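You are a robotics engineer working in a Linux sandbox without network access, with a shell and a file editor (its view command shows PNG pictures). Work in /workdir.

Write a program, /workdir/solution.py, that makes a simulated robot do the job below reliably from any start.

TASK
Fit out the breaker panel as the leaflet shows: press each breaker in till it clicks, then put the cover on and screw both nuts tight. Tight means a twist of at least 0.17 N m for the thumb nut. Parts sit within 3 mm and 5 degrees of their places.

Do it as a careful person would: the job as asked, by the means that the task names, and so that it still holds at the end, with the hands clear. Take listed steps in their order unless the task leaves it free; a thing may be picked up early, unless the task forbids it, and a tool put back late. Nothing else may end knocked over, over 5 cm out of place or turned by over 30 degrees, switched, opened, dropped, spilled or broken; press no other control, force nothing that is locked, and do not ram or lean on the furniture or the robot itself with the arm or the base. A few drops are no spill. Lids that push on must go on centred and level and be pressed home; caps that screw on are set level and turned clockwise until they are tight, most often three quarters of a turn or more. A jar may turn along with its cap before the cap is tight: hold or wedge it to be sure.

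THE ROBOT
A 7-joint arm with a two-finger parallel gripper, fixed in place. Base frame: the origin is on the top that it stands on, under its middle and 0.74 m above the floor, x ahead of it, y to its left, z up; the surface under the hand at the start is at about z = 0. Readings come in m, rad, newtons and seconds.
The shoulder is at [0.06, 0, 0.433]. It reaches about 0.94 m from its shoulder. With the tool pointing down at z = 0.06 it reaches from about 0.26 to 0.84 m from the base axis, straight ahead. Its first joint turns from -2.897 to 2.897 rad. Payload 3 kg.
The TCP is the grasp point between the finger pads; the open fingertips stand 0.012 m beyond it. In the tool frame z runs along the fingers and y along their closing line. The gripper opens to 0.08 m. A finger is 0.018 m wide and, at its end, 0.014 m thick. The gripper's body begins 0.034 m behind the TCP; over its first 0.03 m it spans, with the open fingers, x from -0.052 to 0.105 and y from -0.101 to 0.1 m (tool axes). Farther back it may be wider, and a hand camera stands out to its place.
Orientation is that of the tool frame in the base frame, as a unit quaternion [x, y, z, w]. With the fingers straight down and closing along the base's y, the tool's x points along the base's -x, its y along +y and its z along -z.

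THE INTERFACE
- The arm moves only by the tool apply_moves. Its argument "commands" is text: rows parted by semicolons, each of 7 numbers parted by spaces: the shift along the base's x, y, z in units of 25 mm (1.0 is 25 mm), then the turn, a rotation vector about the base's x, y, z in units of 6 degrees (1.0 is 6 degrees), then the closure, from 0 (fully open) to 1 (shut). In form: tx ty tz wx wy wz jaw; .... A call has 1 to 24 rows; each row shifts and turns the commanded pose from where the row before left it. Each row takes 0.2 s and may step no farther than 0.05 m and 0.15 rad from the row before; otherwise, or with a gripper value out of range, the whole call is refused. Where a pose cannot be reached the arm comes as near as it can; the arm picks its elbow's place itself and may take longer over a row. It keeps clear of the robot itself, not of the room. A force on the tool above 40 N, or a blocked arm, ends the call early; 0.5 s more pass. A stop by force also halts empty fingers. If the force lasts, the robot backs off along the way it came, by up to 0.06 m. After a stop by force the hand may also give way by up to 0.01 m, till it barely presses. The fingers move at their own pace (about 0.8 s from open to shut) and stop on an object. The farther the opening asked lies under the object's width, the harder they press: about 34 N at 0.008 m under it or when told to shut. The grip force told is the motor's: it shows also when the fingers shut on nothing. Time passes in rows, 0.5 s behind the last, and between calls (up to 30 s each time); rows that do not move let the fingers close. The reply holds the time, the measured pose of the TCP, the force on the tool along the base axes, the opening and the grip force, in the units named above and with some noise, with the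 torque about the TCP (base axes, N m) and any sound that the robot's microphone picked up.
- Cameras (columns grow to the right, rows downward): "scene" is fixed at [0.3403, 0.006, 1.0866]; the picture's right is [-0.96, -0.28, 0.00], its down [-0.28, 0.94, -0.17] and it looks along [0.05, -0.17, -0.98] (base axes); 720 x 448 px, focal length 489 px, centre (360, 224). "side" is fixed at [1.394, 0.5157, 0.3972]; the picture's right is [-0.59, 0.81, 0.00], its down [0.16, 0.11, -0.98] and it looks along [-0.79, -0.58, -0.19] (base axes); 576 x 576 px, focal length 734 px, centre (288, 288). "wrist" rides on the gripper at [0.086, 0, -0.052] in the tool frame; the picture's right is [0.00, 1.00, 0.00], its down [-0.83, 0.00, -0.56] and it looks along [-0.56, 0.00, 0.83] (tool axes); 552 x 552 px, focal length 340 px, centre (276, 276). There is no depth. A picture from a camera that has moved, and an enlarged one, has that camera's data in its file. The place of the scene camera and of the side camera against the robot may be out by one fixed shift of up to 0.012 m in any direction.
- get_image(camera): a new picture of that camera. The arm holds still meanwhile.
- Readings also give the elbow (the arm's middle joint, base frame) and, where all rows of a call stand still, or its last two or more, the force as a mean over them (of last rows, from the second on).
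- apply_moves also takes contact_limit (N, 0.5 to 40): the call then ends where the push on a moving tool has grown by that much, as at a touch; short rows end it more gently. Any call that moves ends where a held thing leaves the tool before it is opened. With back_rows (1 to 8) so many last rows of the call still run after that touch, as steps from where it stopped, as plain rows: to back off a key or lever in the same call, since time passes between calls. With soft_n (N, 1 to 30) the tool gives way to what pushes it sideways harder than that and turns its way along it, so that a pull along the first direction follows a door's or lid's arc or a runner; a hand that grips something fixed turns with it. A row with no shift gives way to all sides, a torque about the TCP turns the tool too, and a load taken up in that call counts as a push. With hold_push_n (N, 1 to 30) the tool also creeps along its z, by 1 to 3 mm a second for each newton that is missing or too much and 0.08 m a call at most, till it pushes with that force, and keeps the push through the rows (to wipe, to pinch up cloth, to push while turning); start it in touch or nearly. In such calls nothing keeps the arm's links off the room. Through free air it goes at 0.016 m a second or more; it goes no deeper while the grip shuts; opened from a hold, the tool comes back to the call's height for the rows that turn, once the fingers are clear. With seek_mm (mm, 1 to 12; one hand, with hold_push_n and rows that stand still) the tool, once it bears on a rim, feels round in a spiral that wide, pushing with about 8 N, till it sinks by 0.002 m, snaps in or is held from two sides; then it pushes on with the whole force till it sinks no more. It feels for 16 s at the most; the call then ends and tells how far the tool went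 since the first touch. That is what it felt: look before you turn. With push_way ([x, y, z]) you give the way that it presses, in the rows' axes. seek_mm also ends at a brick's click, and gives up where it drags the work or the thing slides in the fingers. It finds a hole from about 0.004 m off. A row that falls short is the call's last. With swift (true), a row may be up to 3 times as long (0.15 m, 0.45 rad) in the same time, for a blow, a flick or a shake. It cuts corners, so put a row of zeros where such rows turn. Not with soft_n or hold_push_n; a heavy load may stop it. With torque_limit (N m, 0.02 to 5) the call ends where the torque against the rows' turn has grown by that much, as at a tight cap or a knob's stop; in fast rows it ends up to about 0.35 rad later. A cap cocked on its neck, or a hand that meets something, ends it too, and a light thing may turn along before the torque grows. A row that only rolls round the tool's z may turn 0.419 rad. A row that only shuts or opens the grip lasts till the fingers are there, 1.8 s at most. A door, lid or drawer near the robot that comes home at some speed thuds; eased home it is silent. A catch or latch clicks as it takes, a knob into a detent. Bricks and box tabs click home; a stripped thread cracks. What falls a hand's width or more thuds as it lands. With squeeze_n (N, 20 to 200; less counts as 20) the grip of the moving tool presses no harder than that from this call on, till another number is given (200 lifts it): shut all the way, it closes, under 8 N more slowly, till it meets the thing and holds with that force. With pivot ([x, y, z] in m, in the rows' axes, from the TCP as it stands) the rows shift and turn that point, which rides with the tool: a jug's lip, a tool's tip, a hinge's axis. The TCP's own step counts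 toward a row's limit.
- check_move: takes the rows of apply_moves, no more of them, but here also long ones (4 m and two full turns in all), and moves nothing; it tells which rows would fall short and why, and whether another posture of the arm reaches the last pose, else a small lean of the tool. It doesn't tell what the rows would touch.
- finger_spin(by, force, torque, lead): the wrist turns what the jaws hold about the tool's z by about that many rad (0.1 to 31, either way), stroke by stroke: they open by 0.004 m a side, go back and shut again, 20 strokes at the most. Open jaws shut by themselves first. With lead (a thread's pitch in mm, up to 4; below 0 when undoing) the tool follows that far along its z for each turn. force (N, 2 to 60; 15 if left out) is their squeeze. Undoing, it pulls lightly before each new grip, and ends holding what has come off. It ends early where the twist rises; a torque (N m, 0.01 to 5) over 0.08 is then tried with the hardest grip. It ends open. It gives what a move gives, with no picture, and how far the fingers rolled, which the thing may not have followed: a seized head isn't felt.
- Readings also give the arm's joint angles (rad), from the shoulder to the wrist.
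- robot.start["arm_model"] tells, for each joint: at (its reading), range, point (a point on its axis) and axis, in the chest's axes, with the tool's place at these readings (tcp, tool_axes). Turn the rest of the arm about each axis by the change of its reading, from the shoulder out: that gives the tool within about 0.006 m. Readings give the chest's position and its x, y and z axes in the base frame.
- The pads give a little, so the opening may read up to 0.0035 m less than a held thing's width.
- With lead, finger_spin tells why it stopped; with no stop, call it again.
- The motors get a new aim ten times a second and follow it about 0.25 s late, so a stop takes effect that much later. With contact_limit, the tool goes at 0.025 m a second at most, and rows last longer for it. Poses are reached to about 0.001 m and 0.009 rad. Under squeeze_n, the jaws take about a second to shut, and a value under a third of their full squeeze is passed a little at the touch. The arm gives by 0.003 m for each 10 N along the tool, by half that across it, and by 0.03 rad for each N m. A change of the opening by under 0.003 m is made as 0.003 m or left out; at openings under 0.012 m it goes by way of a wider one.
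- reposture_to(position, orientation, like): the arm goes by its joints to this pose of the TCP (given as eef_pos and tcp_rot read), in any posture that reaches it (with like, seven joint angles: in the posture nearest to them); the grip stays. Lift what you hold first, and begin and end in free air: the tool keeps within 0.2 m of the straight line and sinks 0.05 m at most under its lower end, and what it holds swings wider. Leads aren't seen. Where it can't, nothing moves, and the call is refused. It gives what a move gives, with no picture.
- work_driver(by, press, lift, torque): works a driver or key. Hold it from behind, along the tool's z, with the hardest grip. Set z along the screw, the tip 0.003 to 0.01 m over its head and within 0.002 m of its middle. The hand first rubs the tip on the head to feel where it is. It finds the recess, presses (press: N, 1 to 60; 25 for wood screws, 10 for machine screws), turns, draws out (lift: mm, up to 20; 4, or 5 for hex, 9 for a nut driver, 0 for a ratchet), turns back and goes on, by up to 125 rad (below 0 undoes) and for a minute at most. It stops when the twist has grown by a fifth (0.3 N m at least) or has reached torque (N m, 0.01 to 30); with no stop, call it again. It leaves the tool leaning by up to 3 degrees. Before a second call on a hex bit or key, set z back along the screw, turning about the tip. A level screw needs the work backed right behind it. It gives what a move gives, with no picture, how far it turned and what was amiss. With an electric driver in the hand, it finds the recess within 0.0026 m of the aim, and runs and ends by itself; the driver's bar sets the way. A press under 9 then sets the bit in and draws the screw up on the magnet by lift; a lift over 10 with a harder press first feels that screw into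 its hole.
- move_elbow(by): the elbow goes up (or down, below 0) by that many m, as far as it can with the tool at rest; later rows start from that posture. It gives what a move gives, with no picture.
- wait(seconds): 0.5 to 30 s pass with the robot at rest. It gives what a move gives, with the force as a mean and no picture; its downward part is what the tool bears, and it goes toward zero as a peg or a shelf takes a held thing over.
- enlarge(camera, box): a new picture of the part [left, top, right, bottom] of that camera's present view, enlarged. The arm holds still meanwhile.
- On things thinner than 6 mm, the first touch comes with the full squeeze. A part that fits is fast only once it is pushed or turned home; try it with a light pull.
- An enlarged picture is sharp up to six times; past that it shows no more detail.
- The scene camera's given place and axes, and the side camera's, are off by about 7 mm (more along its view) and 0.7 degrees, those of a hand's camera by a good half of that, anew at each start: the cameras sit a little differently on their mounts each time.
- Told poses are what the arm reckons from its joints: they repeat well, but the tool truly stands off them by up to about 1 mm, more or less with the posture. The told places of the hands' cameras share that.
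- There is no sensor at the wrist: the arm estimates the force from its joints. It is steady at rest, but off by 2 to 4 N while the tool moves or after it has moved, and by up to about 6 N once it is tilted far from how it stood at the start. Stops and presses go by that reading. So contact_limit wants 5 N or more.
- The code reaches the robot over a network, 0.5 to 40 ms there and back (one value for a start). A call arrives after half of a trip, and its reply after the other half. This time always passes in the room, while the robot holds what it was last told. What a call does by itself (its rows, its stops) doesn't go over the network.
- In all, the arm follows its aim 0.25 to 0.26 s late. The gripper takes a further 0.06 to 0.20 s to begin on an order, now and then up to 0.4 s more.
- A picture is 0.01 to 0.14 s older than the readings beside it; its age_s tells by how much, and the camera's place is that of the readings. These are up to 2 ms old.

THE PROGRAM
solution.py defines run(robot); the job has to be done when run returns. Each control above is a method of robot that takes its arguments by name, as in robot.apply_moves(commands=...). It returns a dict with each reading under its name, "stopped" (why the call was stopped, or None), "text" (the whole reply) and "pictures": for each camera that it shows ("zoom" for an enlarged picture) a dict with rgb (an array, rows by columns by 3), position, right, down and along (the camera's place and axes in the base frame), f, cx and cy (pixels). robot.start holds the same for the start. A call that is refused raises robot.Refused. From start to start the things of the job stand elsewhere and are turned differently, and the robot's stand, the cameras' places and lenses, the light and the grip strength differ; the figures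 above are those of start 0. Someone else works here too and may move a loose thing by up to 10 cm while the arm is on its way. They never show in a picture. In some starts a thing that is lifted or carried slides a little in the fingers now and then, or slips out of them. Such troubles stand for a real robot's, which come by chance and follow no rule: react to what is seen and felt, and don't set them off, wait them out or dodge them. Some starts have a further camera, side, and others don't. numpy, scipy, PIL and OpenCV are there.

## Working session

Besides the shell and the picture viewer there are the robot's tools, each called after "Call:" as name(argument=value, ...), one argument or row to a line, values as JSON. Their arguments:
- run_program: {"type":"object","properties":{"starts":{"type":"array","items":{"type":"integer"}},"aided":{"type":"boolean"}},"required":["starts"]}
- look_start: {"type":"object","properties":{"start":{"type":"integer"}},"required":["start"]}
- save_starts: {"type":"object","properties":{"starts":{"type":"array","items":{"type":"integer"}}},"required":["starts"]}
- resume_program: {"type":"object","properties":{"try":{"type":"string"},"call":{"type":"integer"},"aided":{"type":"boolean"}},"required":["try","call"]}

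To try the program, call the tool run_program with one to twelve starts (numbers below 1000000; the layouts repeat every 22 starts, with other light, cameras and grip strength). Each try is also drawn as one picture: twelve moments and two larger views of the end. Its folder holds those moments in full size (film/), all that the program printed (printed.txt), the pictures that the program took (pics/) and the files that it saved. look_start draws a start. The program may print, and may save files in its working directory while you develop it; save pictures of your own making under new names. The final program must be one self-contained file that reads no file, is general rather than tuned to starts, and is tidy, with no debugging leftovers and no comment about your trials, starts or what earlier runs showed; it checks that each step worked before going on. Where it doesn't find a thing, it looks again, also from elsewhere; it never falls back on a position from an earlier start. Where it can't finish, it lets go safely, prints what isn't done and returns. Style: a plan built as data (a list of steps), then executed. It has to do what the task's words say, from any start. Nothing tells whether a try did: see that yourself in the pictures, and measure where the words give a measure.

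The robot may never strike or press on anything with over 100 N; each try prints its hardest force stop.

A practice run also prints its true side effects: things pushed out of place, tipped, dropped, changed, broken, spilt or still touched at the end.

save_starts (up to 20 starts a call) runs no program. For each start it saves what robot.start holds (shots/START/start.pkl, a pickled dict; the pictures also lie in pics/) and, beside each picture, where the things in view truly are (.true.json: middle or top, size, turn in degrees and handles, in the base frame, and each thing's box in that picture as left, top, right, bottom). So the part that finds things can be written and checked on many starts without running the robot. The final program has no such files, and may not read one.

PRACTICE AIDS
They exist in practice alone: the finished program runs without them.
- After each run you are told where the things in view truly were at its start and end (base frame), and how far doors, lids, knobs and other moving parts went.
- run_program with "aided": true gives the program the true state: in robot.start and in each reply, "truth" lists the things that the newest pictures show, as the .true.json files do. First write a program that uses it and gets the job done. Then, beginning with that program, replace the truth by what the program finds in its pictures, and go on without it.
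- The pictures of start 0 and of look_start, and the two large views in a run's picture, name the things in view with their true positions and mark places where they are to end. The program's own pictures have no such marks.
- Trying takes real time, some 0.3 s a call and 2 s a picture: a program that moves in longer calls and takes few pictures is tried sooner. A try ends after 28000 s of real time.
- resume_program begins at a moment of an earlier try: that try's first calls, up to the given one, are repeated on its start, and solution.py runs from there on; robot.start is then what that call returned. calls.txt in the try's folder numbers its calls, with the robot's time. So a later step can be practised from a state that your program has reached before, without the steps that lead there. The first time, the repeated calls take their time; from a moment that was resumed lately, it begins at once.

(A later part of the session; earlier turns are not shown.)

```bash
cd /workdir && cat src/e_arm.py src/f_hand.py src/g_grips.py
```

```text
# ---------------------------------------------------------------- clearances and the arm's geometry

FAR = 40 * MM            # clearances are not told apart beyond this
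FULL_GAP = 80 * MM
TIP = 10 * MM            # the fingertips beyond the TCP
CAMERA = frame((0.086, 0, -0.052), np.array([Y, (-0.826, 0, -0.563), (-0.563, 0, 0.826)]).T)
DOWN = turn(Y, np.pi)    # fingers straight down, the camera on the base's -x side
PALM = [box(-21, 21, -102, 102, -70, -35), box(-25, 25, -104, 106, -135, -70), box(-46, 46, -46, 46, -170, -100),
        box(-45, 45, -92, 0, -150, -105), box(-53, -29, -18, 18, -84, -45), box(74, 108, -16, 16, -86, -48),
        box(25, 80, -10, 10, -102, -72)]
FIXTURES = [box(-1500, 1500, -1500, 1500, -100, 0), box(-1500, 1500, -1500, 1500, 930, 1000),     # table, cameras
            box(-210, 152, -122, 236, 0, 103), box(-100, 138, -100, 100, 100, 245),                # pedestal, foot
            box(-15, 135, -75, 75, 245, 500), box(-205, -125, 155, 235, 100, 1000)]                # column, pole


def fingers(gap, widest=None):
    """The two fingers at this gap, or all that they sweep between it and the widest."""
    inner, outer = gap / MM / 2, (widest or gap) / MM / 2
    return [box(-half, half, *sorted((side * (inner + near_side), side * (outer + far_side))), z0, z1)
            for side in (-1, 1) for half, near_side, far_side, z0, z1 in
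            ((9, 0, 14.5, -8, 7), (6.5, 0, 14.5, 7, TIP / MM), (10.5, 8, 26, -35, -8))]


def spread(solids):
    """Boxes as poses of their middles and half sizes."""
    solids = np.asarray(solids)
    poses = np.tile(np.eye(4), (len(solids), 1, 1))
    poses[:, :3, 3] = solids.mean(1)
    return poses, (solids[:, 1] - solids[:, 0]) / 2


class Obstacles:
    """Boxes in the room, given as (pose, boxes)."""

    def __init__(self, things):
        self.poses = np.concatenate([pose @ spread(solids)[0] for pose, solids in things])
        self.half = np.concatenate([spread(solids)[1] for _, solids in things])

    def distances(self, points):
        local = np.einsum("nki,kij->nkj", points[:, None] - self.poses[:, :3, 3], self.poses[:, :3, :3])
        return np.linalg.norm(np.maximum(np.abs(local) - self.half, 0), axis=2)

    def clearance(self, poses, solids, grip=np.eye(4)):
        """For each pose, how far at least the boxes that ride on it stay from the obstacles."""
        poses = np.reshape(poses, (-1, 4, 4))
        if len(poses) > 400:
            return np.concatenate([self.clearance(poses[k:k + 400], solids, grip) for k in range(0, len(poses), 400)])
        own, half = spread(solids)
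        riding = (poses[:, None] @ (grip @ own)).reshape(-1, 4, 4)
        half = np.tile(half, (len(poses), 1))
        mine, theirs = np.nonzero(self.distances(riding[:, :3, 3]) < np.linalg.norm(half, axis=1)[:, None] + FAR)
        a, b, back = half[mine], self.half[theirs], riding[mine, :3, :3].transpose(0, 2, 1)
        axes = back @ self.poses[theirs, :3, :3]
        gone = np.einsum("nij,nj->ni", back, self.poses[theirs, :3, 3] - riding[mine, :3, 3])
        size = np.abs(axes)
        gaps = [np.abs(gone) - a - np.einsum("nij,nj->ni", size, b),
                np.abs(np.einsum("nij,ni->nj", axes, gone)) - b - np.einsum("nij,ni->nj", size, a)]
        for i, j, k in ((0, 1, 2), (1, 2, 0), (2, 0, 1)):
            reach = (a[:, [j]] * size[:, k] + a[:, [k]] * size[:, j]
                     + np.roll(b, -1, 1) * np.roll(size[:, i], -2, 1) + np.roll(b, -2, 1) * np.roll(size[:, i], -1, 1))
            gap = np.abs(gone[:, [k]] * axes[:, j] - gone[:, [j]] * axes[:, k]) - reach
            length = np.sqrt(np.maximum(1 - axes[:, i] ** 2, 1e-9))
            gaps.append(np.where(length > 0.01, gap / length, -1))
        result = np.full(len(poses), FAR)
        np.minimum.at(result, mine // len(own), np.hstack(gaps).max(1))
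        return result


class Arm:
    """Forward and inverse kinematics, for many postures at a time."""

    def __init__(self, start):
        model = start["arm_model"]
        chest = frame(start["chest position"], np.transpose(start["chest axes"]))
        self.rest = np.array(model["at"])
        self.low, self.high = np.transpose(model["range"]) + [[0.1], [-0.1]]
        self.low[3] = 0.62      # short of the outstretched elbow
        self.points = carry(chest, model["point"])
        self.axes = np.array([unit(chest[:3, :3] @ axis) for axis in model["axis"]])
        self.tool = chest @ frame(model["tcp"], Rotation.from_matrix(np.transpose(model["tool_axes"])).as_matrix())
        elbow, wrist, head = self.points[[3, 4, 6]]
        hinge, forearm, side, spindle = self.axes[3:]
        balls = [(3, elbow + k * hinge, 0.07) for k in (-0.05, 0.05)]
        balls += [(4, wrist - k * forearm, 0.065) for k in (0.36, 0.29, 0.22)]
        balls += [(4, wrist - k * forearm + 0.07 * side, 0.058) for k in (0.15, 0.08, 0)]
        balls += [(5, wrist, 0.06), (5, (wrist + head) / 2, 0.058)]
        balls += [(5, head + k * spindle, 0.052) for k in (-0.03, 0.03)]
        self.ball_links, self.ball_centres, self.ball_radii = map(np.array, zip(*balls))

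    def links(self, joints):
        changes = np.reshape(joints, (-1, 7)) - self.rest
        turns = Rotation.from_rotvec((changes[..., None] * self.axes).reshape(-1, 3)).as_matrix().reshape(-1, 7, 3, 3)
        links = np.tile(np.eye(4), (len(changes), 7, 1, 1))
        links[..., :3, :3] = turns
        links[..., :3, 3] = self.points - np.einsum("nkij,kj->nki", turns, self.points)
        for k in range(1, 7):
            links[:, k] = links[:, k - 1] @ links[:, k]
        return links

    def tools(self, joints):
        return self.links(joints)[:, 6] @ self.tool

    def clearance(self, joints, obstacles):
        links = self.links(joints)[:, self.ball_links]
        centres = np.einsum("nkij,kj->nki", links[..., :3, :3], self.ball_centres) + links[..., :3, 3]
        gaps = obstacles.distances(centres.reshape(-1, 3)).min(1).reshape(len(links), -1) - self.ball_radii
        return gaps.min(1)

    def strain(self, joints):
        """How awkward postures are: near a stop, or with the elbow swung out."""
        room = np.minimum(joints - self.low, self.high - joints)
        return (np.maximum(1 - room / 0.35, 0) ** 2).sum(-1) + 0.6 * joints[..., 2] ** 2

    def solve(self, goals, seeds, steps=60, relax=1.0):
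        """Postures for the goals, and whether each is reached; relax draws them to easy ones."""
        joints = np.array(seeds, float).reshape(-1, 7)
        goals = np.reshape(goals, (-1, 4, 4))
        for step in range(steps + 1):
            links = self.links(joints)
            tools = links[:, 6] @ self.tool
            swing = rotation_vector(goals[:, :3, :3] @ tools[:, :3, :3].transpose(0, 2, 1))
            error = np.hstack([goals[:, :3, 3] - tools[:, :3, 3], 0.25 * swing])
            if step == steps:
                return joints, np.linalg.norm(error, axis=1) < 0.5 * MM
            axes = np.einsum("nkij,kj->nki", links[..., :3, :3], self.axes)
            points = np.einsum("nkij,kj->nki", links[..., :3, :3], self.points) + links[..., :3, 3]
            slopes = np.dstack([np.cross(axes, tools[:, None, :3, 3] - points), 0.25 * axes])
            wish = 0.3 * (np.maximum(self.low + 0.35 - joints, 0) - np.maximum(joints - self.high + 0.35, 0))
            wish[:, 2] -= 0.1 * joints[:, 2]
            wish *= relax * (step < steps - 12)
            free = np.ones_like(joints)
            for _ in range(2):
                moving = slopes * free[..., None]
                rest = error - np.einsum("nki,nk->ni", moving, wish)
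                square = moving.transpose(0, 2, 1) @ moving + 1e-4 * np.eye(6)
                change = free * wish + (moving @ np.linalg.solve(square, rest[..., None]))[..., 0]
                free *= ~((joints <= self.low) & (change < 0) | (joints >= self.high) & (change > 0))
            change /= np.maximum(np.abs(change).max(1, keepdims=True) / 0.35, 1)
            joints = np.clip(joints + change, self.low, self.high)

    def postures(self, goals, obstacles, room=15 * MM):
        """The easiest clear posture for each goal and its strain, which is infinite where there is none."""
        goals = np.reshape(goals, (-1, 4, 4))
        seeds = np.array([(0, 0.3, 0, 2.2, roll, 0.9, spin) for roll in (0, -1.5, 1.5) for spin in (-2.3, 0.7)])
        seeds = np.tile(seeds, (len(goals), 1, 1))
        wrists = goals[:, :3, 3] - 0.2 * goals[:, :3, 2] - self.points[0]
        seeds[..., 0] = np.arctan2(wrists[:, 1], wrists[:, 0])[:, None]
        joints, reached = self.solve(np.repeat(goals, seeds.shape[1], 0), seeds)
        reached &= self.clearance(joints, obstacles) > room
        strain = np.where(reached, self.strain(joints), np.inf).reshape(len(goals), -1)
        return joints.reshape(len(goals), -1, 7)[np.arange(len(goals)), strain.argmin(1)], strain.min(1)

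    def follow(self, joints, goal):
        """The postures along the tool's straight way to the goal, or None if it can't be followed."""
        start, path = self.tools(joints)[0], [np.asarray(joints, float)]
        distance, angle = apart(start, goal)
        count = int(max(distance / 0.02, angle / 0.1)) + 1
        for k in range(count):
            step, reached = self.solve(between(start, goal, (k + 1) / count), path[-1], 8, 0)
            if not reached[0] or np.abs(step[0] - path[-1]).max() > 0.45:
                return None
            path.append(step[0])


# ---------------------------------------------------------------- moving and looking

HOVER = 75 * MM          # this far back from a grip, the wrist camera looks right at it
ROOM = 25 * MM           # kept round the arm on its longer ways


class Hand:
    """The robot's controls in terms of poses."""

    def __init__(self, robot):
        self.robot = robot
        self.arm = Arm(robot.start)
        self.random = np.random.default_rng(0)
        self.mount = np.eye(4)      # the wrist camera's true place against its told one
        self.closure = 0.0
        self.load = None            # what is held: (its pose in the tool frame, its boxes)
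        self.note(robot.start)

    def note(self, reply):
        self.reply = reply
        self.pose = frame(reply["eef_pos"], Rotation.from_quat(reply["tcp_rot"]).as_matrix())
        self.joints = np.array(reply["joint angles"], float)
        self.gap = float(reply["finger_gap"])
        self.force = np.array(reply["ft_force"], float)
        return reply.get("stopped")

    def send(self, steps, **options):
        """Run rows, each a shift and a rotation vector; tells why they were stopped, if they were."""
        rows = [" ".join(f"{value:.4f}" for value in (*step[:3] / (25 * MM), *step[3:] / (6 * DEG), self.closure))
                for step in steps]
        for first in range(0, len(rows), 24):
            if self.note(self.robot.apply_moves(commands="; ".join(rows[first:first + 24]), **options)):
                return self.reply["stopped"]
        return None

    def move(self, goal, stride=15 * MM, **options):
        """Go straight to the goal."""
        way = offset(self.pose, goal)
        count = int(max(np.linalg.norm(way[:3]) / stride, np.linalg.norm(way[3:]) / 0.08)) + 1
        return self.send([way / count] * count + [np.zeros(6)], **options)

    def settle(self, goal, within=0.2 * MM, **options):
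        """Go to the goal and take up what the arm falls short of it."""
        for _ in range(4):
            if near(self.pose, goal, within, within / 0.08):
                break
            if self.move(goal, **options):
                return self.reply["stopped"]
        return None

    def open(self, gap=FULL_GAP):
        self.closure = float(np.clip(1 - gap / FULL_GAP, 0, 1))
        self.load = None
        self.send([np.zeros(6)] * 3)

    def shut(self, squeeze=200):
        self.closure = 1.0
        self.send([np.zeros(6)] * 4, squeeze_n=squeeze)

    def clearance(self, joints, obstacles):
        tools = self.arm.tools(joints)
        room = np.minimum(self.arm.clearance(joints, obstacles), obstacles.clearance(tools, PALM + fingers(self.gap)))
        if self.load:
            room = np.minimum(room, obstacles.clearance(tools, self.load[1], self.load[0]))
        return room

    def route(self, goal, obstacles):
        """Postures from here to the goal posture, with clear ways between them."""
        ends = np.array([self.joints, goal])
        tools, tight = self.arm.tools(ends), self.clearance(ends, obstacles)
        inward = -np.c_[tools[:, :2, 3], np.zeros(2)]
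        raised = [self.arm.solve([shift(*(rise * Z + pull * way)) @ tool for tool, way in zip(tools, inward)], ends, 20, 0)[0]
                  for rise, pull in ((0.04, 0), (0.1, 0), (0.1, 0.1), (0.2, 0.1), (0.3, -0.2))]
        shares = self.random.random((40, 1))
        scattered = [a + shares * (b - a) + self.random.normal(0, 0.2, (40, 7)) * self.random.random((40, 1)) * 2
                     for a, b in raised[1::2]]
        nodes = np.clip(np.concatenate(raised + scattered), self.arm.low, self.arm.high)
        nodes = np.concatenate([ends, nodes[self.clearance(nodes, obstacles) > min(ROOM, tight.min())]])
        lengths = 0.2 + np.linalg.norm((nodes[:, None] - nodes) * [1, 1.5, 1, 1, 0.5, 0.5, 0.3], axis=2)
        clear = {}

        def passable(a, b):
            if (a, b) not in clear:
                way = np.linspace(nodes[a], nodes[b], int(np.abs(nodes[b] - nodes[a]).max() / 0.03) + 2)
                gone = np.linalg.norm(self.arm.tools(way)[:, None, :3, 3] - tools[:, :3, 3], axis=2)
                needed = np.minimum(ROOM, (tight - 2 * MM + 0.08 * gone).min(1))
                clear[a, b] = (self.clearance(way, obstacles) > needed).all()
            lengths[a, b] *= clear[a, b]
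            return clear[a, b]

        for _ in range(400):
            before, path = dijkstra(lengths, indices=0, return_predecessors=True)[1], [1]
            while path[0] > 0:
                path.insert(0, before[path[0]])
            if path[0] < 0:
                break
            if all(passable(a, b) for a, b in zip(path, path[1:])):
                return nodes[path]
        raise Trouble("no clear way for the arm")

    def travel(self, goal, obstacles):
        """Go to a posture round the obstacles."""
        path = self.route(goal, obstacles)
        for a, b in zip(path, path[1:]):
            for joints in np.linspace(a, b, int((np.abs(b - a) / [0.5, 0.5, 0.5, 0.5, 1, 1, 1.5]).max()) + 2)[1:]:
                tool = self.arm.tools(joints)[0]
                try:
                    stopped = self.note(self.robot.reposture_to(
                        position=tool[:3, 3].tolist(), like=joints.tolist(),
                        orientation=Rotation.from_matrix(tool[:3, :3]).as_quat().tolist()))
                except self.robot.Refused as refusal:
                    raise Trouble(f"the arm refused its way: {refusal}")
                if stopped:
                    raise Trouble(f"the arm was stopped on its way: {stopped}")

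    def view(self, picture):
        stubs = [solid + [[-1.5 * MM], [1.5 * MM]] for solid in fingers(self.gap)]
        return View(picture, self.mount, [(self.pose, stubs)])

    def look(self):
        return self.view(self.robot.get_image(camera="wrist")["pictures"]["wrist"])

    def zoom(self, wide, point, size):
        """An enlargement of the wide view, of a square of this size round a point."""
        half = np.clip(size / 2 * wide.scale(point), wide.size[0] / 12, wide.size.min() / 2)
        middle = np.clip(wide.project(point), half, wide.size - half)
        square = [int(round(value)) for value in (*(middle - half), *(middle + half))]
        return self.view(self.robot.enlarge(camera="wrist", box=square)["pictures"]["zoom"])


# ---------------------------------------------------------------- grips

@dataclass
class Grip:
    pose: np.ndarray     # of the tool, in the part's frame
    width: float
    cost: float = 0.0

    @property
    def opening(self):
        return min(self.width + 14 * MM, FULL_GAP)

    @property
    def hand(self):
        return PALM + fingers(self.width, self.opening)


def pinches(shape, solid, axis, middle, step, turns=range(0, 360, 10), penalty=0.0):
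    """Grips on the two faces of a box across one axis, with the pads well on them and the hand clear of the part."""
    others = [k for k in range(3) if k != axis]
    centre, width = solid.mean(0), solid[1, axis] - solid[0, axis]
    ticks = [centre[k] + step * np.arange(-n, n + 1) for k in others
             for n in [int(((solid[1, k] - solid[0, k]) / 2 + 3 * MM) / step)]]
    places = np.tile(centre, (len(ticks[0]) * len(ticks[1]), 1))
    places[:, others] = list(product(*ticks))
    closing, first = np.eye(3)[axis], np.eye(3)[others[0]]
    axes = [np.array([np.cross(side * closing, along), side * closing, along]).T for side in (-1, 1)
            for along in (turn(closing, angle * DEG)[:3, :3] @ first for angle in turns)]
    poses = np.array([frame(place, each) for place in places for each in axes])
    pad = np.array([(x, 0, z) for x in np.linspace(-7.5, 7.5, 6) for z in np.linspace(-7, 8, 6)]) * MM
    spots = np.einsum("nij,kj->nki", poses[:, :3, :3], pad) + poses[:, None, :3, 3]
    share = ((spots > solid[0]) & (spots < solid[1])).all(2).mean(1)
    lever = np.linalg.norm((poses[:, :3, 3] - middle)[:, others], axis=1)
    cost = penalty + 1.5 * (1 - share) + 15 * lever
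    keep = np.flatnonzero(share >= 0.4)
    hand = PALM + fingers(width + 3 * MM, min(width + 14 * MM, FULL_GAP))
    keep = keep[Obstacles([(np.eye(4), shape.hull)]).clearance(poses[keep], hand) > 1.4 * MM]
    return [Grip(poses[k], width, cost[k]) for k in keep]


@cache
def grips(kind):
    """All ways to hold a loose part of this kind."""
    if kind == "nut":
        return [Grip(shift(z=rise) @ turn(Z, yaw * DEG) @ turn(Y, lean * DEG) @ DOWN, 2 * NUT_RADIUS,
                     lean ** 2 / 600 + 100 * (rise - 12.5 * MM))
                for yaw in range(0, 360, 15) for lean in range(-40, 41, 10) for rise in np.array([12.5, 14.5]) * MM]
    if kind == "cover":
        handle, middle = COVER.solids[-1], np.array([0, HANDLE_Y, 0.012])
        return (pinches(COVER, handle, 1, middle, 2.5 * MM, range(0, 360, 10))
                + pinches(COVER, handle, 0, middle, 2.5 * MM, range(0, 360, 10), 1.0))
    shape, middle = BREAKERS[kind], np.array([0, 0, 0.03])
    half = shape.solids[0][1, 0] / MM
    found = pinches(shape, box(-half, half, -22, 22, 52, 65), 1, middle, 2.5 * MM)
    found += pinches(shape, box(-half, half, -38, 38, 3, 51), 1, middle, 6 * MM, range(0, 360, 15), 1.5)
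    found += pinches(shape, box(-half, half, -38, 38, 3, 52), 0, middle, 10 * MM, range(0, 360, 15), 0.3)
    for y0, y1, top in ((-36, -22, 52), (22, 36, 52), (-22, -3, 65), (5, 22, 65)):
        found += pinches(shape, box(-half, half, y0, y1, 0, top), 2, middle, 4 * MM, range(0, 360, 15), 0.3)
    return found
```

```bash
cd /workdir && cat src/h_parts.py src/j_bench.py src/k_survey.py
```

```text
# ---------------------------------------------------------------- finding and following the loose parts

@cache
def skin(kind):
    """Points on a part's surface, their normals scaled by area, and which of them are coloured."""
    if kind == "nut":
        ways = np.array([(np.cos(angle), np.sin(angle), 0) for angle in np.arange(16) * np.pi / 8])
        points = np.concatenate([ways * 6.5 + 14 * Z, ways * 10 + 14 * Z, ways * 12.1 + 11.5 * Z, ways * 12.1 + 6.5 * Z])
        normals = np.concatenate([np.tile(Z * 11, (16, 1)), np.tile(Z * 15, (16, 1)), ways * 24, ways * 24])
        return points * MM, normals * MM ** 2, np.ones(len(points), bool)
    points, normals, coloured = [], [], []
    for solid, step, colour in zip(SHAPES[kind].solids, (11 * MM, 6 * MM), (False, True)):
        counts = np.maximum(np.round((solid[1] - solid[0]) / step), 1)
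        cell = (solid[1] - solid[0]) / counts
        for axis, side in product(range(3), (0, 1)):
            ticks = [[solid[side, k]] if k == axis else solid[0, k] + (np.arange(counts[k]) + 0.5) * cell[k] for k in range(3)]
            for point in product(*ticks):
                points.append(point)
                normals.append(np.eye(3)[axis] * (2 * side - 1) * cell.prod() / cell[axis])
                coloured.append(colour)
    return np.array(points), np.array(normals), np.array(coloured)


@cache
def rests(kind):
    """The poses in which a part lies still on the table, with its middle over the origin; upright comes first."""
    turns = [np.eye(4)] + [turn(axis, angle * DEG) for axis in (Y, X) for angle in (-90, 90) if kind in POLES]
    shape = SHAPES[kind]
    points = np.concatenate([corners(solid) for solid in shape.hull])
    return [shift(*-carry(each, shape.middle)[:2], -carry(each, points)[:, 2].min()) @ each for each in turns]


def colour_maps(view, cast):
    """How much each pixel looks like each kind of part, and like a breaker's grey body."""
    _, warm, green = (view.tint - cast).transpose(2, 0, 1)
    gold = ramp(green, 0.17, 0.37) * ramp(warm, 0.5, 0.8)
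    return {"red": ramp(-green, 0.3, 0.5), "green": ramp(green, 0.25, 0.45) * ramp(-warm, -0.5, -0.3),
            "blue": ramp(-warm, 0.25, 0.45), "yellow": gold, "nut": gold,
            "body": ramp(-warm, -0.24, -0.1) * ramp(warm, -0.6, -0.4) * ramp(-np.abs(green), -0.4, -0.25)}


def colour_cast(views, panel):
    """The tint that the camera gives to the panel's grey walls and tray."""
    points = carry(panel, [(x, y, z) for x in np.linspace(-0.09, 0.09, 9) for y, z in
                           ((-0.02, TRAY_Z), (0, TRAY_Z), (-0.0781, 0.04), (-0.0749, 0.04), (0.0749, 0.04), (0.0781, 0.04))])
    tints = [view.read(view.tint, view.project(points))[view.shows(points, [(panel, PANEL.solids)])] for view in views]
    return np.median(np.concatenate(tints), 0) * [0, 1, 1]


def exposure(view, kind, poses, blinds):
    """For each pose: the pixels of the part's skin points, the areas that they show, and those with nothing in the way."""
    points, normals, _ = skin(kind)
    spots = np.einsum("nij,kj->nki", poses[:, :3, :3], points) + poses[:, None, :3, 3]
    eyes = np.einsum("nji,nj->ni", poses[:, :3, :3], view.eye - poses[:, :3, 3])[:, None] + 0 * points
    depths = np.maximum((spots - view.eye) @ view.pose[:3, 2], 0.01)
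    free = np.maximum(((eyes - points) * normals).sum(2), 0) * view.focal ** 2 / depths ** 3
    facing = free > 0
    free[facing] *= ~hidden(np.broadcast_to(points, eyes.shape)[facing], eyes[facing], SHAPES[kind].solids[:3])
    shown = free.copy()
    shown[free > 0] *= view.shows(spots[free > 0], blinds)
    return view.project(spots), shown, free


def likeness(view, maps, kind, poses, blinds):
    """For each pose: how well the picture's colours suit the part, its share in sight, and its coloured area."""
    pixels, shown, free = exposure(view, kind, poses, blinds)
    coloured = skin(kind)[2]
    shares = [(view.read(maps[name], pixels) * shown)[:, which].sum(1) / (shown[:, which].sum(1) + 1e-9)
              for name, which in ((kind, coloured), ("body", ~coloured)) if which.any()]
    return np.min(shares, 0), shown.sum(1) / free.sum(1), shown[:, coloured].sum(1)


def right_way_round(views, kind, pose, blinds):
    """A breaker's pose or its half turn, whichever suits its rivets, screws and toggle windows; and how clearly."""
    half, poles = SHAPES[kind].solids[0][1, 0] / MM, (np.arange(POLES[kind]) - (POLES[kind] - 1) / 2) * PITCH / MM
    marks = [((x, y, 44), (1, 1, 0)) for x in (-half, half) for y in (27, -12)]
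    marks += [((x + aside, -30 + along, 52.5), (0.25, 0, 0)) for x in poles for aside, along in product((-1.8, 1.8), repeat=2)]
    marks += [((x + aside, 9.5, 65), (-0.3, 0, 0)) for x in poles for aside in (-2, 2)]
    points, weights = np.array([mark[0] for mark in marks]) * MM, np.array([mark[1] for mark in marks])
    other, evidence = pose @ turn(Z, np.pi), 0.0
    for view in views:
        here, there = carry(pose, points), carry(other, points)
        seen = np.logical_and(*(view.shows(spots, [(pose, SHAPES[kind].solids), *blinds]) for spots in (here, there)))
        evidence += ((view.read(view.tint, view.project(here)) - view.read(view.tint, view.project(there))) * weights)[seen].sum()
    return (pose if evidence >= 0 else other), abs(evidence)


def refine(view, maps, kind, area, pose, blinds):
    """A part's pose fitted to the picture, with a merit from its edges, its colours and the size of its blob."""
    slack = leeway(0.01, 0.25 if kind in POLES else 1e-3, 1 * MM)
    found = fit([view], SHAPES[kind], pose, slack, blinds, 5 * MM)
    if kind in POLES:
        other, clearness = right_way_round([view], kind, found.pose, blinds)
        found = fit([view], SHAPES[kind], other if clearness > 0.3 else found.pose, slack, blinds, 2 * MM)
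    (suits,), (share,), (size,) = likeness(view, maps, kind, found.pose[None], blinds)
    merit = found.support * suits * min(size / area, area / (size + 1e-9)) ** 0.5 * ramp(share, 0.1, 0.4)
    if kind == "nut":
        hole, *face = view.read(view.tint, view.project(carry(found.pose, [(0, 0, NUT_HEIGHT), *skin(kind)[0][:16]])))[:, LIGHT]
        merit *= ramp(np.median(face) - hole, 0, 0.25) * ramp(size / area, 0.55, 0.8)
    return merit, found.pose


def explain(view, maps, kind, blob, level, blinds):
    """The part of this kind, resting on that level, that best explains a blob of its colour, with its merit."""
    centre, area = blob
    points, _, coloured = skin(kind)
    yaws = np.arange(0, 360, 10 if kind in POLES else 360) * DEG
    poses = np.array([shift(z=level) @ turn(Z, yaw) @ rest for rest in rests(kind)[::2] for yaw in yaws])
    anchors = poses[:, :3, :3] @ points[coloured].mean(0) + poses[:, :3, 3]
    aims = view.on_level(np.tile(centre, (len(poses), 1)), anchors[:, 2:])
    poses[:, :3, 3] += aims - anchors
    for _ in range(2):
        pixels, shown, free = exposure(view, kind, poses, blinds)
        weights = (shown + 1e-3 * free + 1e-9)[:, coloured, None]
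        poses[:, :3, 3] += aims - view.on_level((pixels[:, coloured] * weights).sum(1) / weights.sum(1), anchors[:, 2:])
    suits, _, expected = likeness(view, maps, kind, poses, blinds)
    score = suits * np.minimum(expected / area, area / (expected + 1e-9)) ** 0.5
    best = 0.0, poses[0]
    for k in np.argsort(-score)[:6]:
        if score[k] > max(0.5, score.max() - 0.2) and best[0] < 0.75:
            best = max(best, refine(view, maps, kind, area, poses[k], blinds), key=lambda entry: entry[0])
    return best


def blobs(view, colour):
    """Middles and areas of the patches of a colour that are about as big as a breaker's cap or a nut."""
    bridge = max(3, int(2 * MM * view.scale(view.on_level(view.size / 2, 0.02))) | 1)
    mask = cv2.morphologyEx((colour > 0.5).astype(np.uint8), cv2.MORPH_CLOSE, np.ones((bridge, bridge), np.uint8))
    _, _, stats, centres = cv2.connectedComponentsWithStats(mask)
    found = [(centre + 0.5, area) for centre, area in zip(centres[1:], stats[1:, cv2.CC_STAT_AREA]) if area > 30]
    return [(centre, area) for centre, area in found
            if 100 < area / (MM * view.scale(view.on_level(centre, 0.02))) ** 2 < 8000]


# ---------------------------------------------------------------- what is known of the table

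@dataclass(eq=False)
class Part:
    kind: str
    pose: np.ndarray
    quality: float = 0.0       # of the sighting that gave the pose
    seen: int = 0              # the number of the last picture that showed it
    fitted: bool = False

    @property
    def shape(self):
        return SHAPES[self.kind]

    @property
    def middle(self):
        return carry(self.pose, self.shape.middle)


class Bench:
    """The panel, the leaflet and the parts, as they were last seen."""

    def __init__(self, panel):
        self.panel = panel
        self.leaflet = None
        self.parts = []
        self.cast = np.zeros(3)
        self.pictures = 0
        self.footing = [np.zeros(2)]     # points that are known to lie on the table

    @property
    def level(self):
        return self.panel[2, 3]

    def loose(self, kind):
        return [part for part in self.parts if part.kind == kind and not part.fitted]

    def missing(self):
        return [kind for kind, count in KIT.items() if sum(part.kind == kind for part in self.parts) < count]

    def surroundings(self):
        """The leaflet, the wall behind it, and the ends of the table, where other work stands."""
        if self.leaflet is None:
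            leaflet, hull = self.panel @ shift(y=0.11) @ LEAFLET_LEAN, [box(-400, 400, -4, 307, -150, 4)]
        else:
            leaflet, hull = self.leaflet, LEAFLET.hull
        wall = carry(inverse(self.panel) @ leaflet, (0, 0.303, 0))[1] / MM + 20
        return [(leaflet, hull), (self.panel, [box(-1500, 1500, wall, 900, 0, 1000), box(390, 1500, -150, 900, 0, 56),
                                               box(560, 1500, -150, 900, 0, 280), box(-1500, -500, -100, 900, 0, 60)])]

    def obstacles(self, *without, table=True):
        parts = [(part.pose, part.shape.hull) for part in self.parts if part not in without]
        return Obstacles([(np.eye(4), FIXTURES[0 if table else 1:]), (self.panel, PANEL.hull), *self.surroundings(), *parts])

    def blinds(self, *without):
        """What may hide things from a camera."""
        things = [(np.eye(4), FIXTURES[2:]), (self.panel, PANEL.solids[:5])]
        things += [] if self.leaflet is None else [(self.leaflet, LEAFLET.solids)]
        return things + [(part.pose, part.shape.solids) for part in self.parts if part not in without]

    def on_table(self, point):
        """Whether a point lies where the kit's parts can be: before the wall and short of the other work."""
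        x, y, _ = carry(inverse(self.panel), point)
        return -0.48 < x < 0.34 and -0.48 < y < 0.3

    def take_in(self, view, enlarge):
        """Bring the parts up to date from a wrist picture; enlarge(point, size) gives a closer view for new ones."""
        self.pictures += 1
        maps = colour_maps(view, self.cast)
        self.follow_cover(view)
        for kind in (*POLES, "nut"):
            for blob in blobs(view, maps[kind]):
                self.follow_blob(view, maps, kind, blob, enlarge)
            for part in self.loose(kind):
                (suits,), (share,), (size,) = likeness(view, maps, kind, part.pose[None], self.blinds(part))
                if part.seen < self.pictures and suits < 0.25 and share > 0.6 and size > 80:
                    self.parts.remove(part)
            spare = sum(part.kind == kind for part in self.parts) - KIT[kind]
            for part in sorted(self.loose(kind), key=lambda part: (part.seen, part.quality))[:max(spare, 0)]:
                self.parts.remove(part)

    def owner(self, view, kind, pixel):
        """The known part of this kind whose colour should show at the pixel."""
        points, _, coloured = skin(kind)
        misses = {part: np.linalg.norm(view.project(carry(part.pose, points[coloured])) - pixel, axis=1).min()
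                  / view.scale(part.middle) for part in self.parts if part.kind == kind}
        return min((part for part in misses if misses[part] < 10 * MM), key=misses.get, default=None)

    def follow_blob(self, view, maps, kind, blob, enlarge):
        part = self.owner(view, kind, blob[0])
        blinds = self.blinds(part)
        spot = view.on_level(blob[0], 0.06 if kind in POLES else 0.009)
        if part.fitted if part else not (self.on_table(spot) and view.shows(spot[None], blinds)[0]):
            return
        merit, pose = refine(view, maps, kind, blob[1], part.pose, blinds) if part else (0.0, None)
        if merit < 0.6:
            merit, pose = max((merit + 0.05, pose), explain(view, maps, kind, blob, self.level, blinds), key=lambda entry: entry[0])
        if merit < 0.3:
            return
        middle = carry(pose, SHAPES[kind].middle)
        sharpness = view.scale(middle)
        known = part and near(part.pose, pose, 5 * MM, 8 * DEG)
        if not known and sharpness < 2000:
            close = enlarge(middle, 0.16 if kind in POLES else 0.08)
            maps, sharpness = colour_maps(close, self.cast), close.scale(middle)
            points, _, coloured = skin(kind)
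            expected = close.project(carry(pose, points[coloured].mean(0)))
            blob = min(blobs(close, maps[kind]), key=lambda each: np.linalg.norm(each[0] - expected) / each[1] ** 0.5, default=None)
            if blob is None:
                return
            merit, pose = refine(close, maps, kind, blob[1], pose, blinds)
            if merit < 0.7:
                merit, pose = max((merit, pose), explain(close, maps, kind, blob, self.level, blinds), key=lambda entry: entry[0])
        if not known and merit < 0.5:
            return
        if part is None:
            part = Part(kind, pose)
            self.parts.append(part)
        quality = merit * min(sharpness, 2000) / 2000
        if not known or quality > 0.7 * part.quality:
            part.pose, part.quality = pose, quality
        part.seen = self.pictures

    def follow_cover(self, view):
        part = next((part for part in self.parts if part.kind == "cover"), None)
        blinds = self.blinds(part)
        if part and (part.fitted or view.shows(carry(part.pose, COVER.edges).mean(1), blinds).mean() < 0.5):
            return
        found = search([view], COVER, part.pose, leeway(0.01, 0.05, 3 * MM, 1 * DEG), blinds, (4,)) if part else Fit(np.eye(4))
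        around = carry(self.panel, (0.25, 0, 0))
        if found.support < 0.75 and view.shows(around[None])[0]:
            found = best_fit([found, find_cover(view, around, blinds)])
        if found.support > 0.6 and found.points > 150:
            if part is None:
                part = Part("cover", found.pose)
                self.parts.append(part)
            if found.support > min(0.8, part.quality) or not near(found.pose, part.pose, 20 * MM, 10 * DEG):
                part.pose, part.quality = found.pose, found.support
            part.seen = self.pictures


# ---------------------------------------------------------------- getting to know the table

def go_and_look(hand, bench, target, distance, pitches=(17, 34)):
    """A wrist picture of a point from about that far, or None if the camera can't be brought there."""
    aim = CAMERA[:3, :3] @ unit((0, -0.12, 1))
    tools = np.array([turn(Z, yaw * DEG) @ DOWN @ turn(Y, pitch * DEG) for yaw in range(0, 360, 30) for pitch in pitches])
    eyes = target - distance * tools[:, :3, :3] @ aim
    tools[:, :3, 3] = eyes - tools[:, :3, :3] @ CAMERA[:3, 3]
    obstacles = bench.obstacles()
    joints, strain = hand.arm.postures(tools, obstacles, ROOM)
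    cost = strain + 0.3 * np.abs(joints - hand.joints).sum(1) + np.where(hand.clearance(joints, obstacles) > ROOM, 0, np.inf)
    for k, eye in enumerate(eyes):
        cost[k] += 3 * any(hidden(carry(inverse(pose), [target]), carry(inverse(pose), eye), solids)[0]
                           for pose, solids in bench.blinds()[:3])
    if not np.isfinite(cost.min()):
        return None
    hand.travel(joints[cost.argmin()], obstacles)
    return hand.look()


def lookout(hand, bearing):
    """The posture with the hand drawn in and raised, towards a bearing."""
    tool = shift(*hand.arm.points[0][:2]) @ turn(Z, bearing) @ shift(0.33, 0, 0.42) @ DOWN
    return hand.arm.solve(tool, np.r_[bearing, hand.joints[1:6], 0])[0][0]


def locate_panel(hand):
    """The panel's rough pose, from the fixed cameras or else from the wrist, with the arm at several bearings."""
    found = find_panel(View(hand.robot.start["pictures"]["scene"]))
    fixtures, first = Obstacles([(np.eye(4), FIXTURES)]), hand.joints[0]
    hand.travel(lookout(hand, first), fixtures)
    for bearing in sorted(np.arange(-135, 46, 45) * DEG, key=lambda angle: abs(angle - first)):
        if found.support > 0.68:
            break
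        hand.travel(lookout(hand, bearing), fixtures)
        scene = View(hand.robot.get_image(camera="scene")["pictures"]["scene"])
        found = best_fit([found, find_panel(scene), find_panel(hand.look())])
    if found.support < 0.55:
        raise Trouble("the panel was not found")
    return flat(*found.pose[:2, 3], heading(found.pose[:3, 0]))


def spin_over_panel(hand, bench):
    """Pictures from above the panel, with only the last joint turned between them."""
    obstacles = bench.obstacles()
    tools = [bench.panel @ shift(0, -0.015, 0.22) @ turn(Z, yaw) @ DOWN for yaw in np.arange(4) * np.pi / 2]
    joints, strain = hand.arm.postures(tools, obstacles)
    if not np.isfinite(strain.min()):
        raise Trouble("the panel is out of reach")
    views = []
    for spin in np.linspace(hand.arm.high[6] - 0.4, hand.arm.low[6] + 0.4, 4):
        hand.travel(np.r_[joints[strain.argmin(), :6], spin], obstacles)
        views.append(hand.look())
    return views


def observe(hand, bench, view=None):
    """Take a wrist picture, unless one is given, and bring the bench up to date from it."""
    view = view or hand.look()
    bench.take_in(view, lambda point, size: hand.zoom(view, point, size))
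    return view


def survey(hand):
    """Find the panel, calibrate the wrist camera on it, and find the leaflet and the loose parts."""
    bench = Bench(locate_panel(hand))
    views = spin_over_panel(hand, bench)
    hand.mount, bench.panel, _ = calibrate(views, bench.panel)
    bench.cast = colour_cast(views, bench.panel)
    for x, y in ((0, 0.13), (0.25, -0.02), (0.02, -0.2), (-0.24, -0.15), (-0.22, 0.08)):
        view = go_and_look(hand, bench, carry(bench.panel, (x, y, 0)), 0.36)
        if view:
            views.append(view)
            if bench.leaflet is None:
                found = find_leaflet(views, bench.panel)
                bench.leaflet = found.pose if found.support > 0.5 else None
            observe(hand, bench, view)
    hand.mount, bench.panel, agreeing = calibrate(views, bench.panel)
    if agreeing < 3:
        raise Trouble("the pictures of the panel disagree")
    hunt(hand, bench, bench.panel[:3, 3], lambda: not bench.missing())
    bench.footing += [part.middle[:2] for part in bench.parts] + list(carry(bench.panel, corners(PANEL.hull[4]))[:, :2])
    return bench


def hunt(hand, bench, around, enough):
    """Look the table over, beginning near a point, until enough has been found."""
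    spots = carry(bench.panel, [(x, y, 0) for x in (-0.33, -0.18, 0, 0.18) for y in (-0.32, -0.15, 0, 0.13)])
    for spot in [around, *sorted(spots, key=lambda spot: np.linalg.norm(spot - around))]:
        if enough():
            return
        view = go_and_look(hand, bench, spot, 0.28)
        if view:
            observe(hand, bench, view)
```

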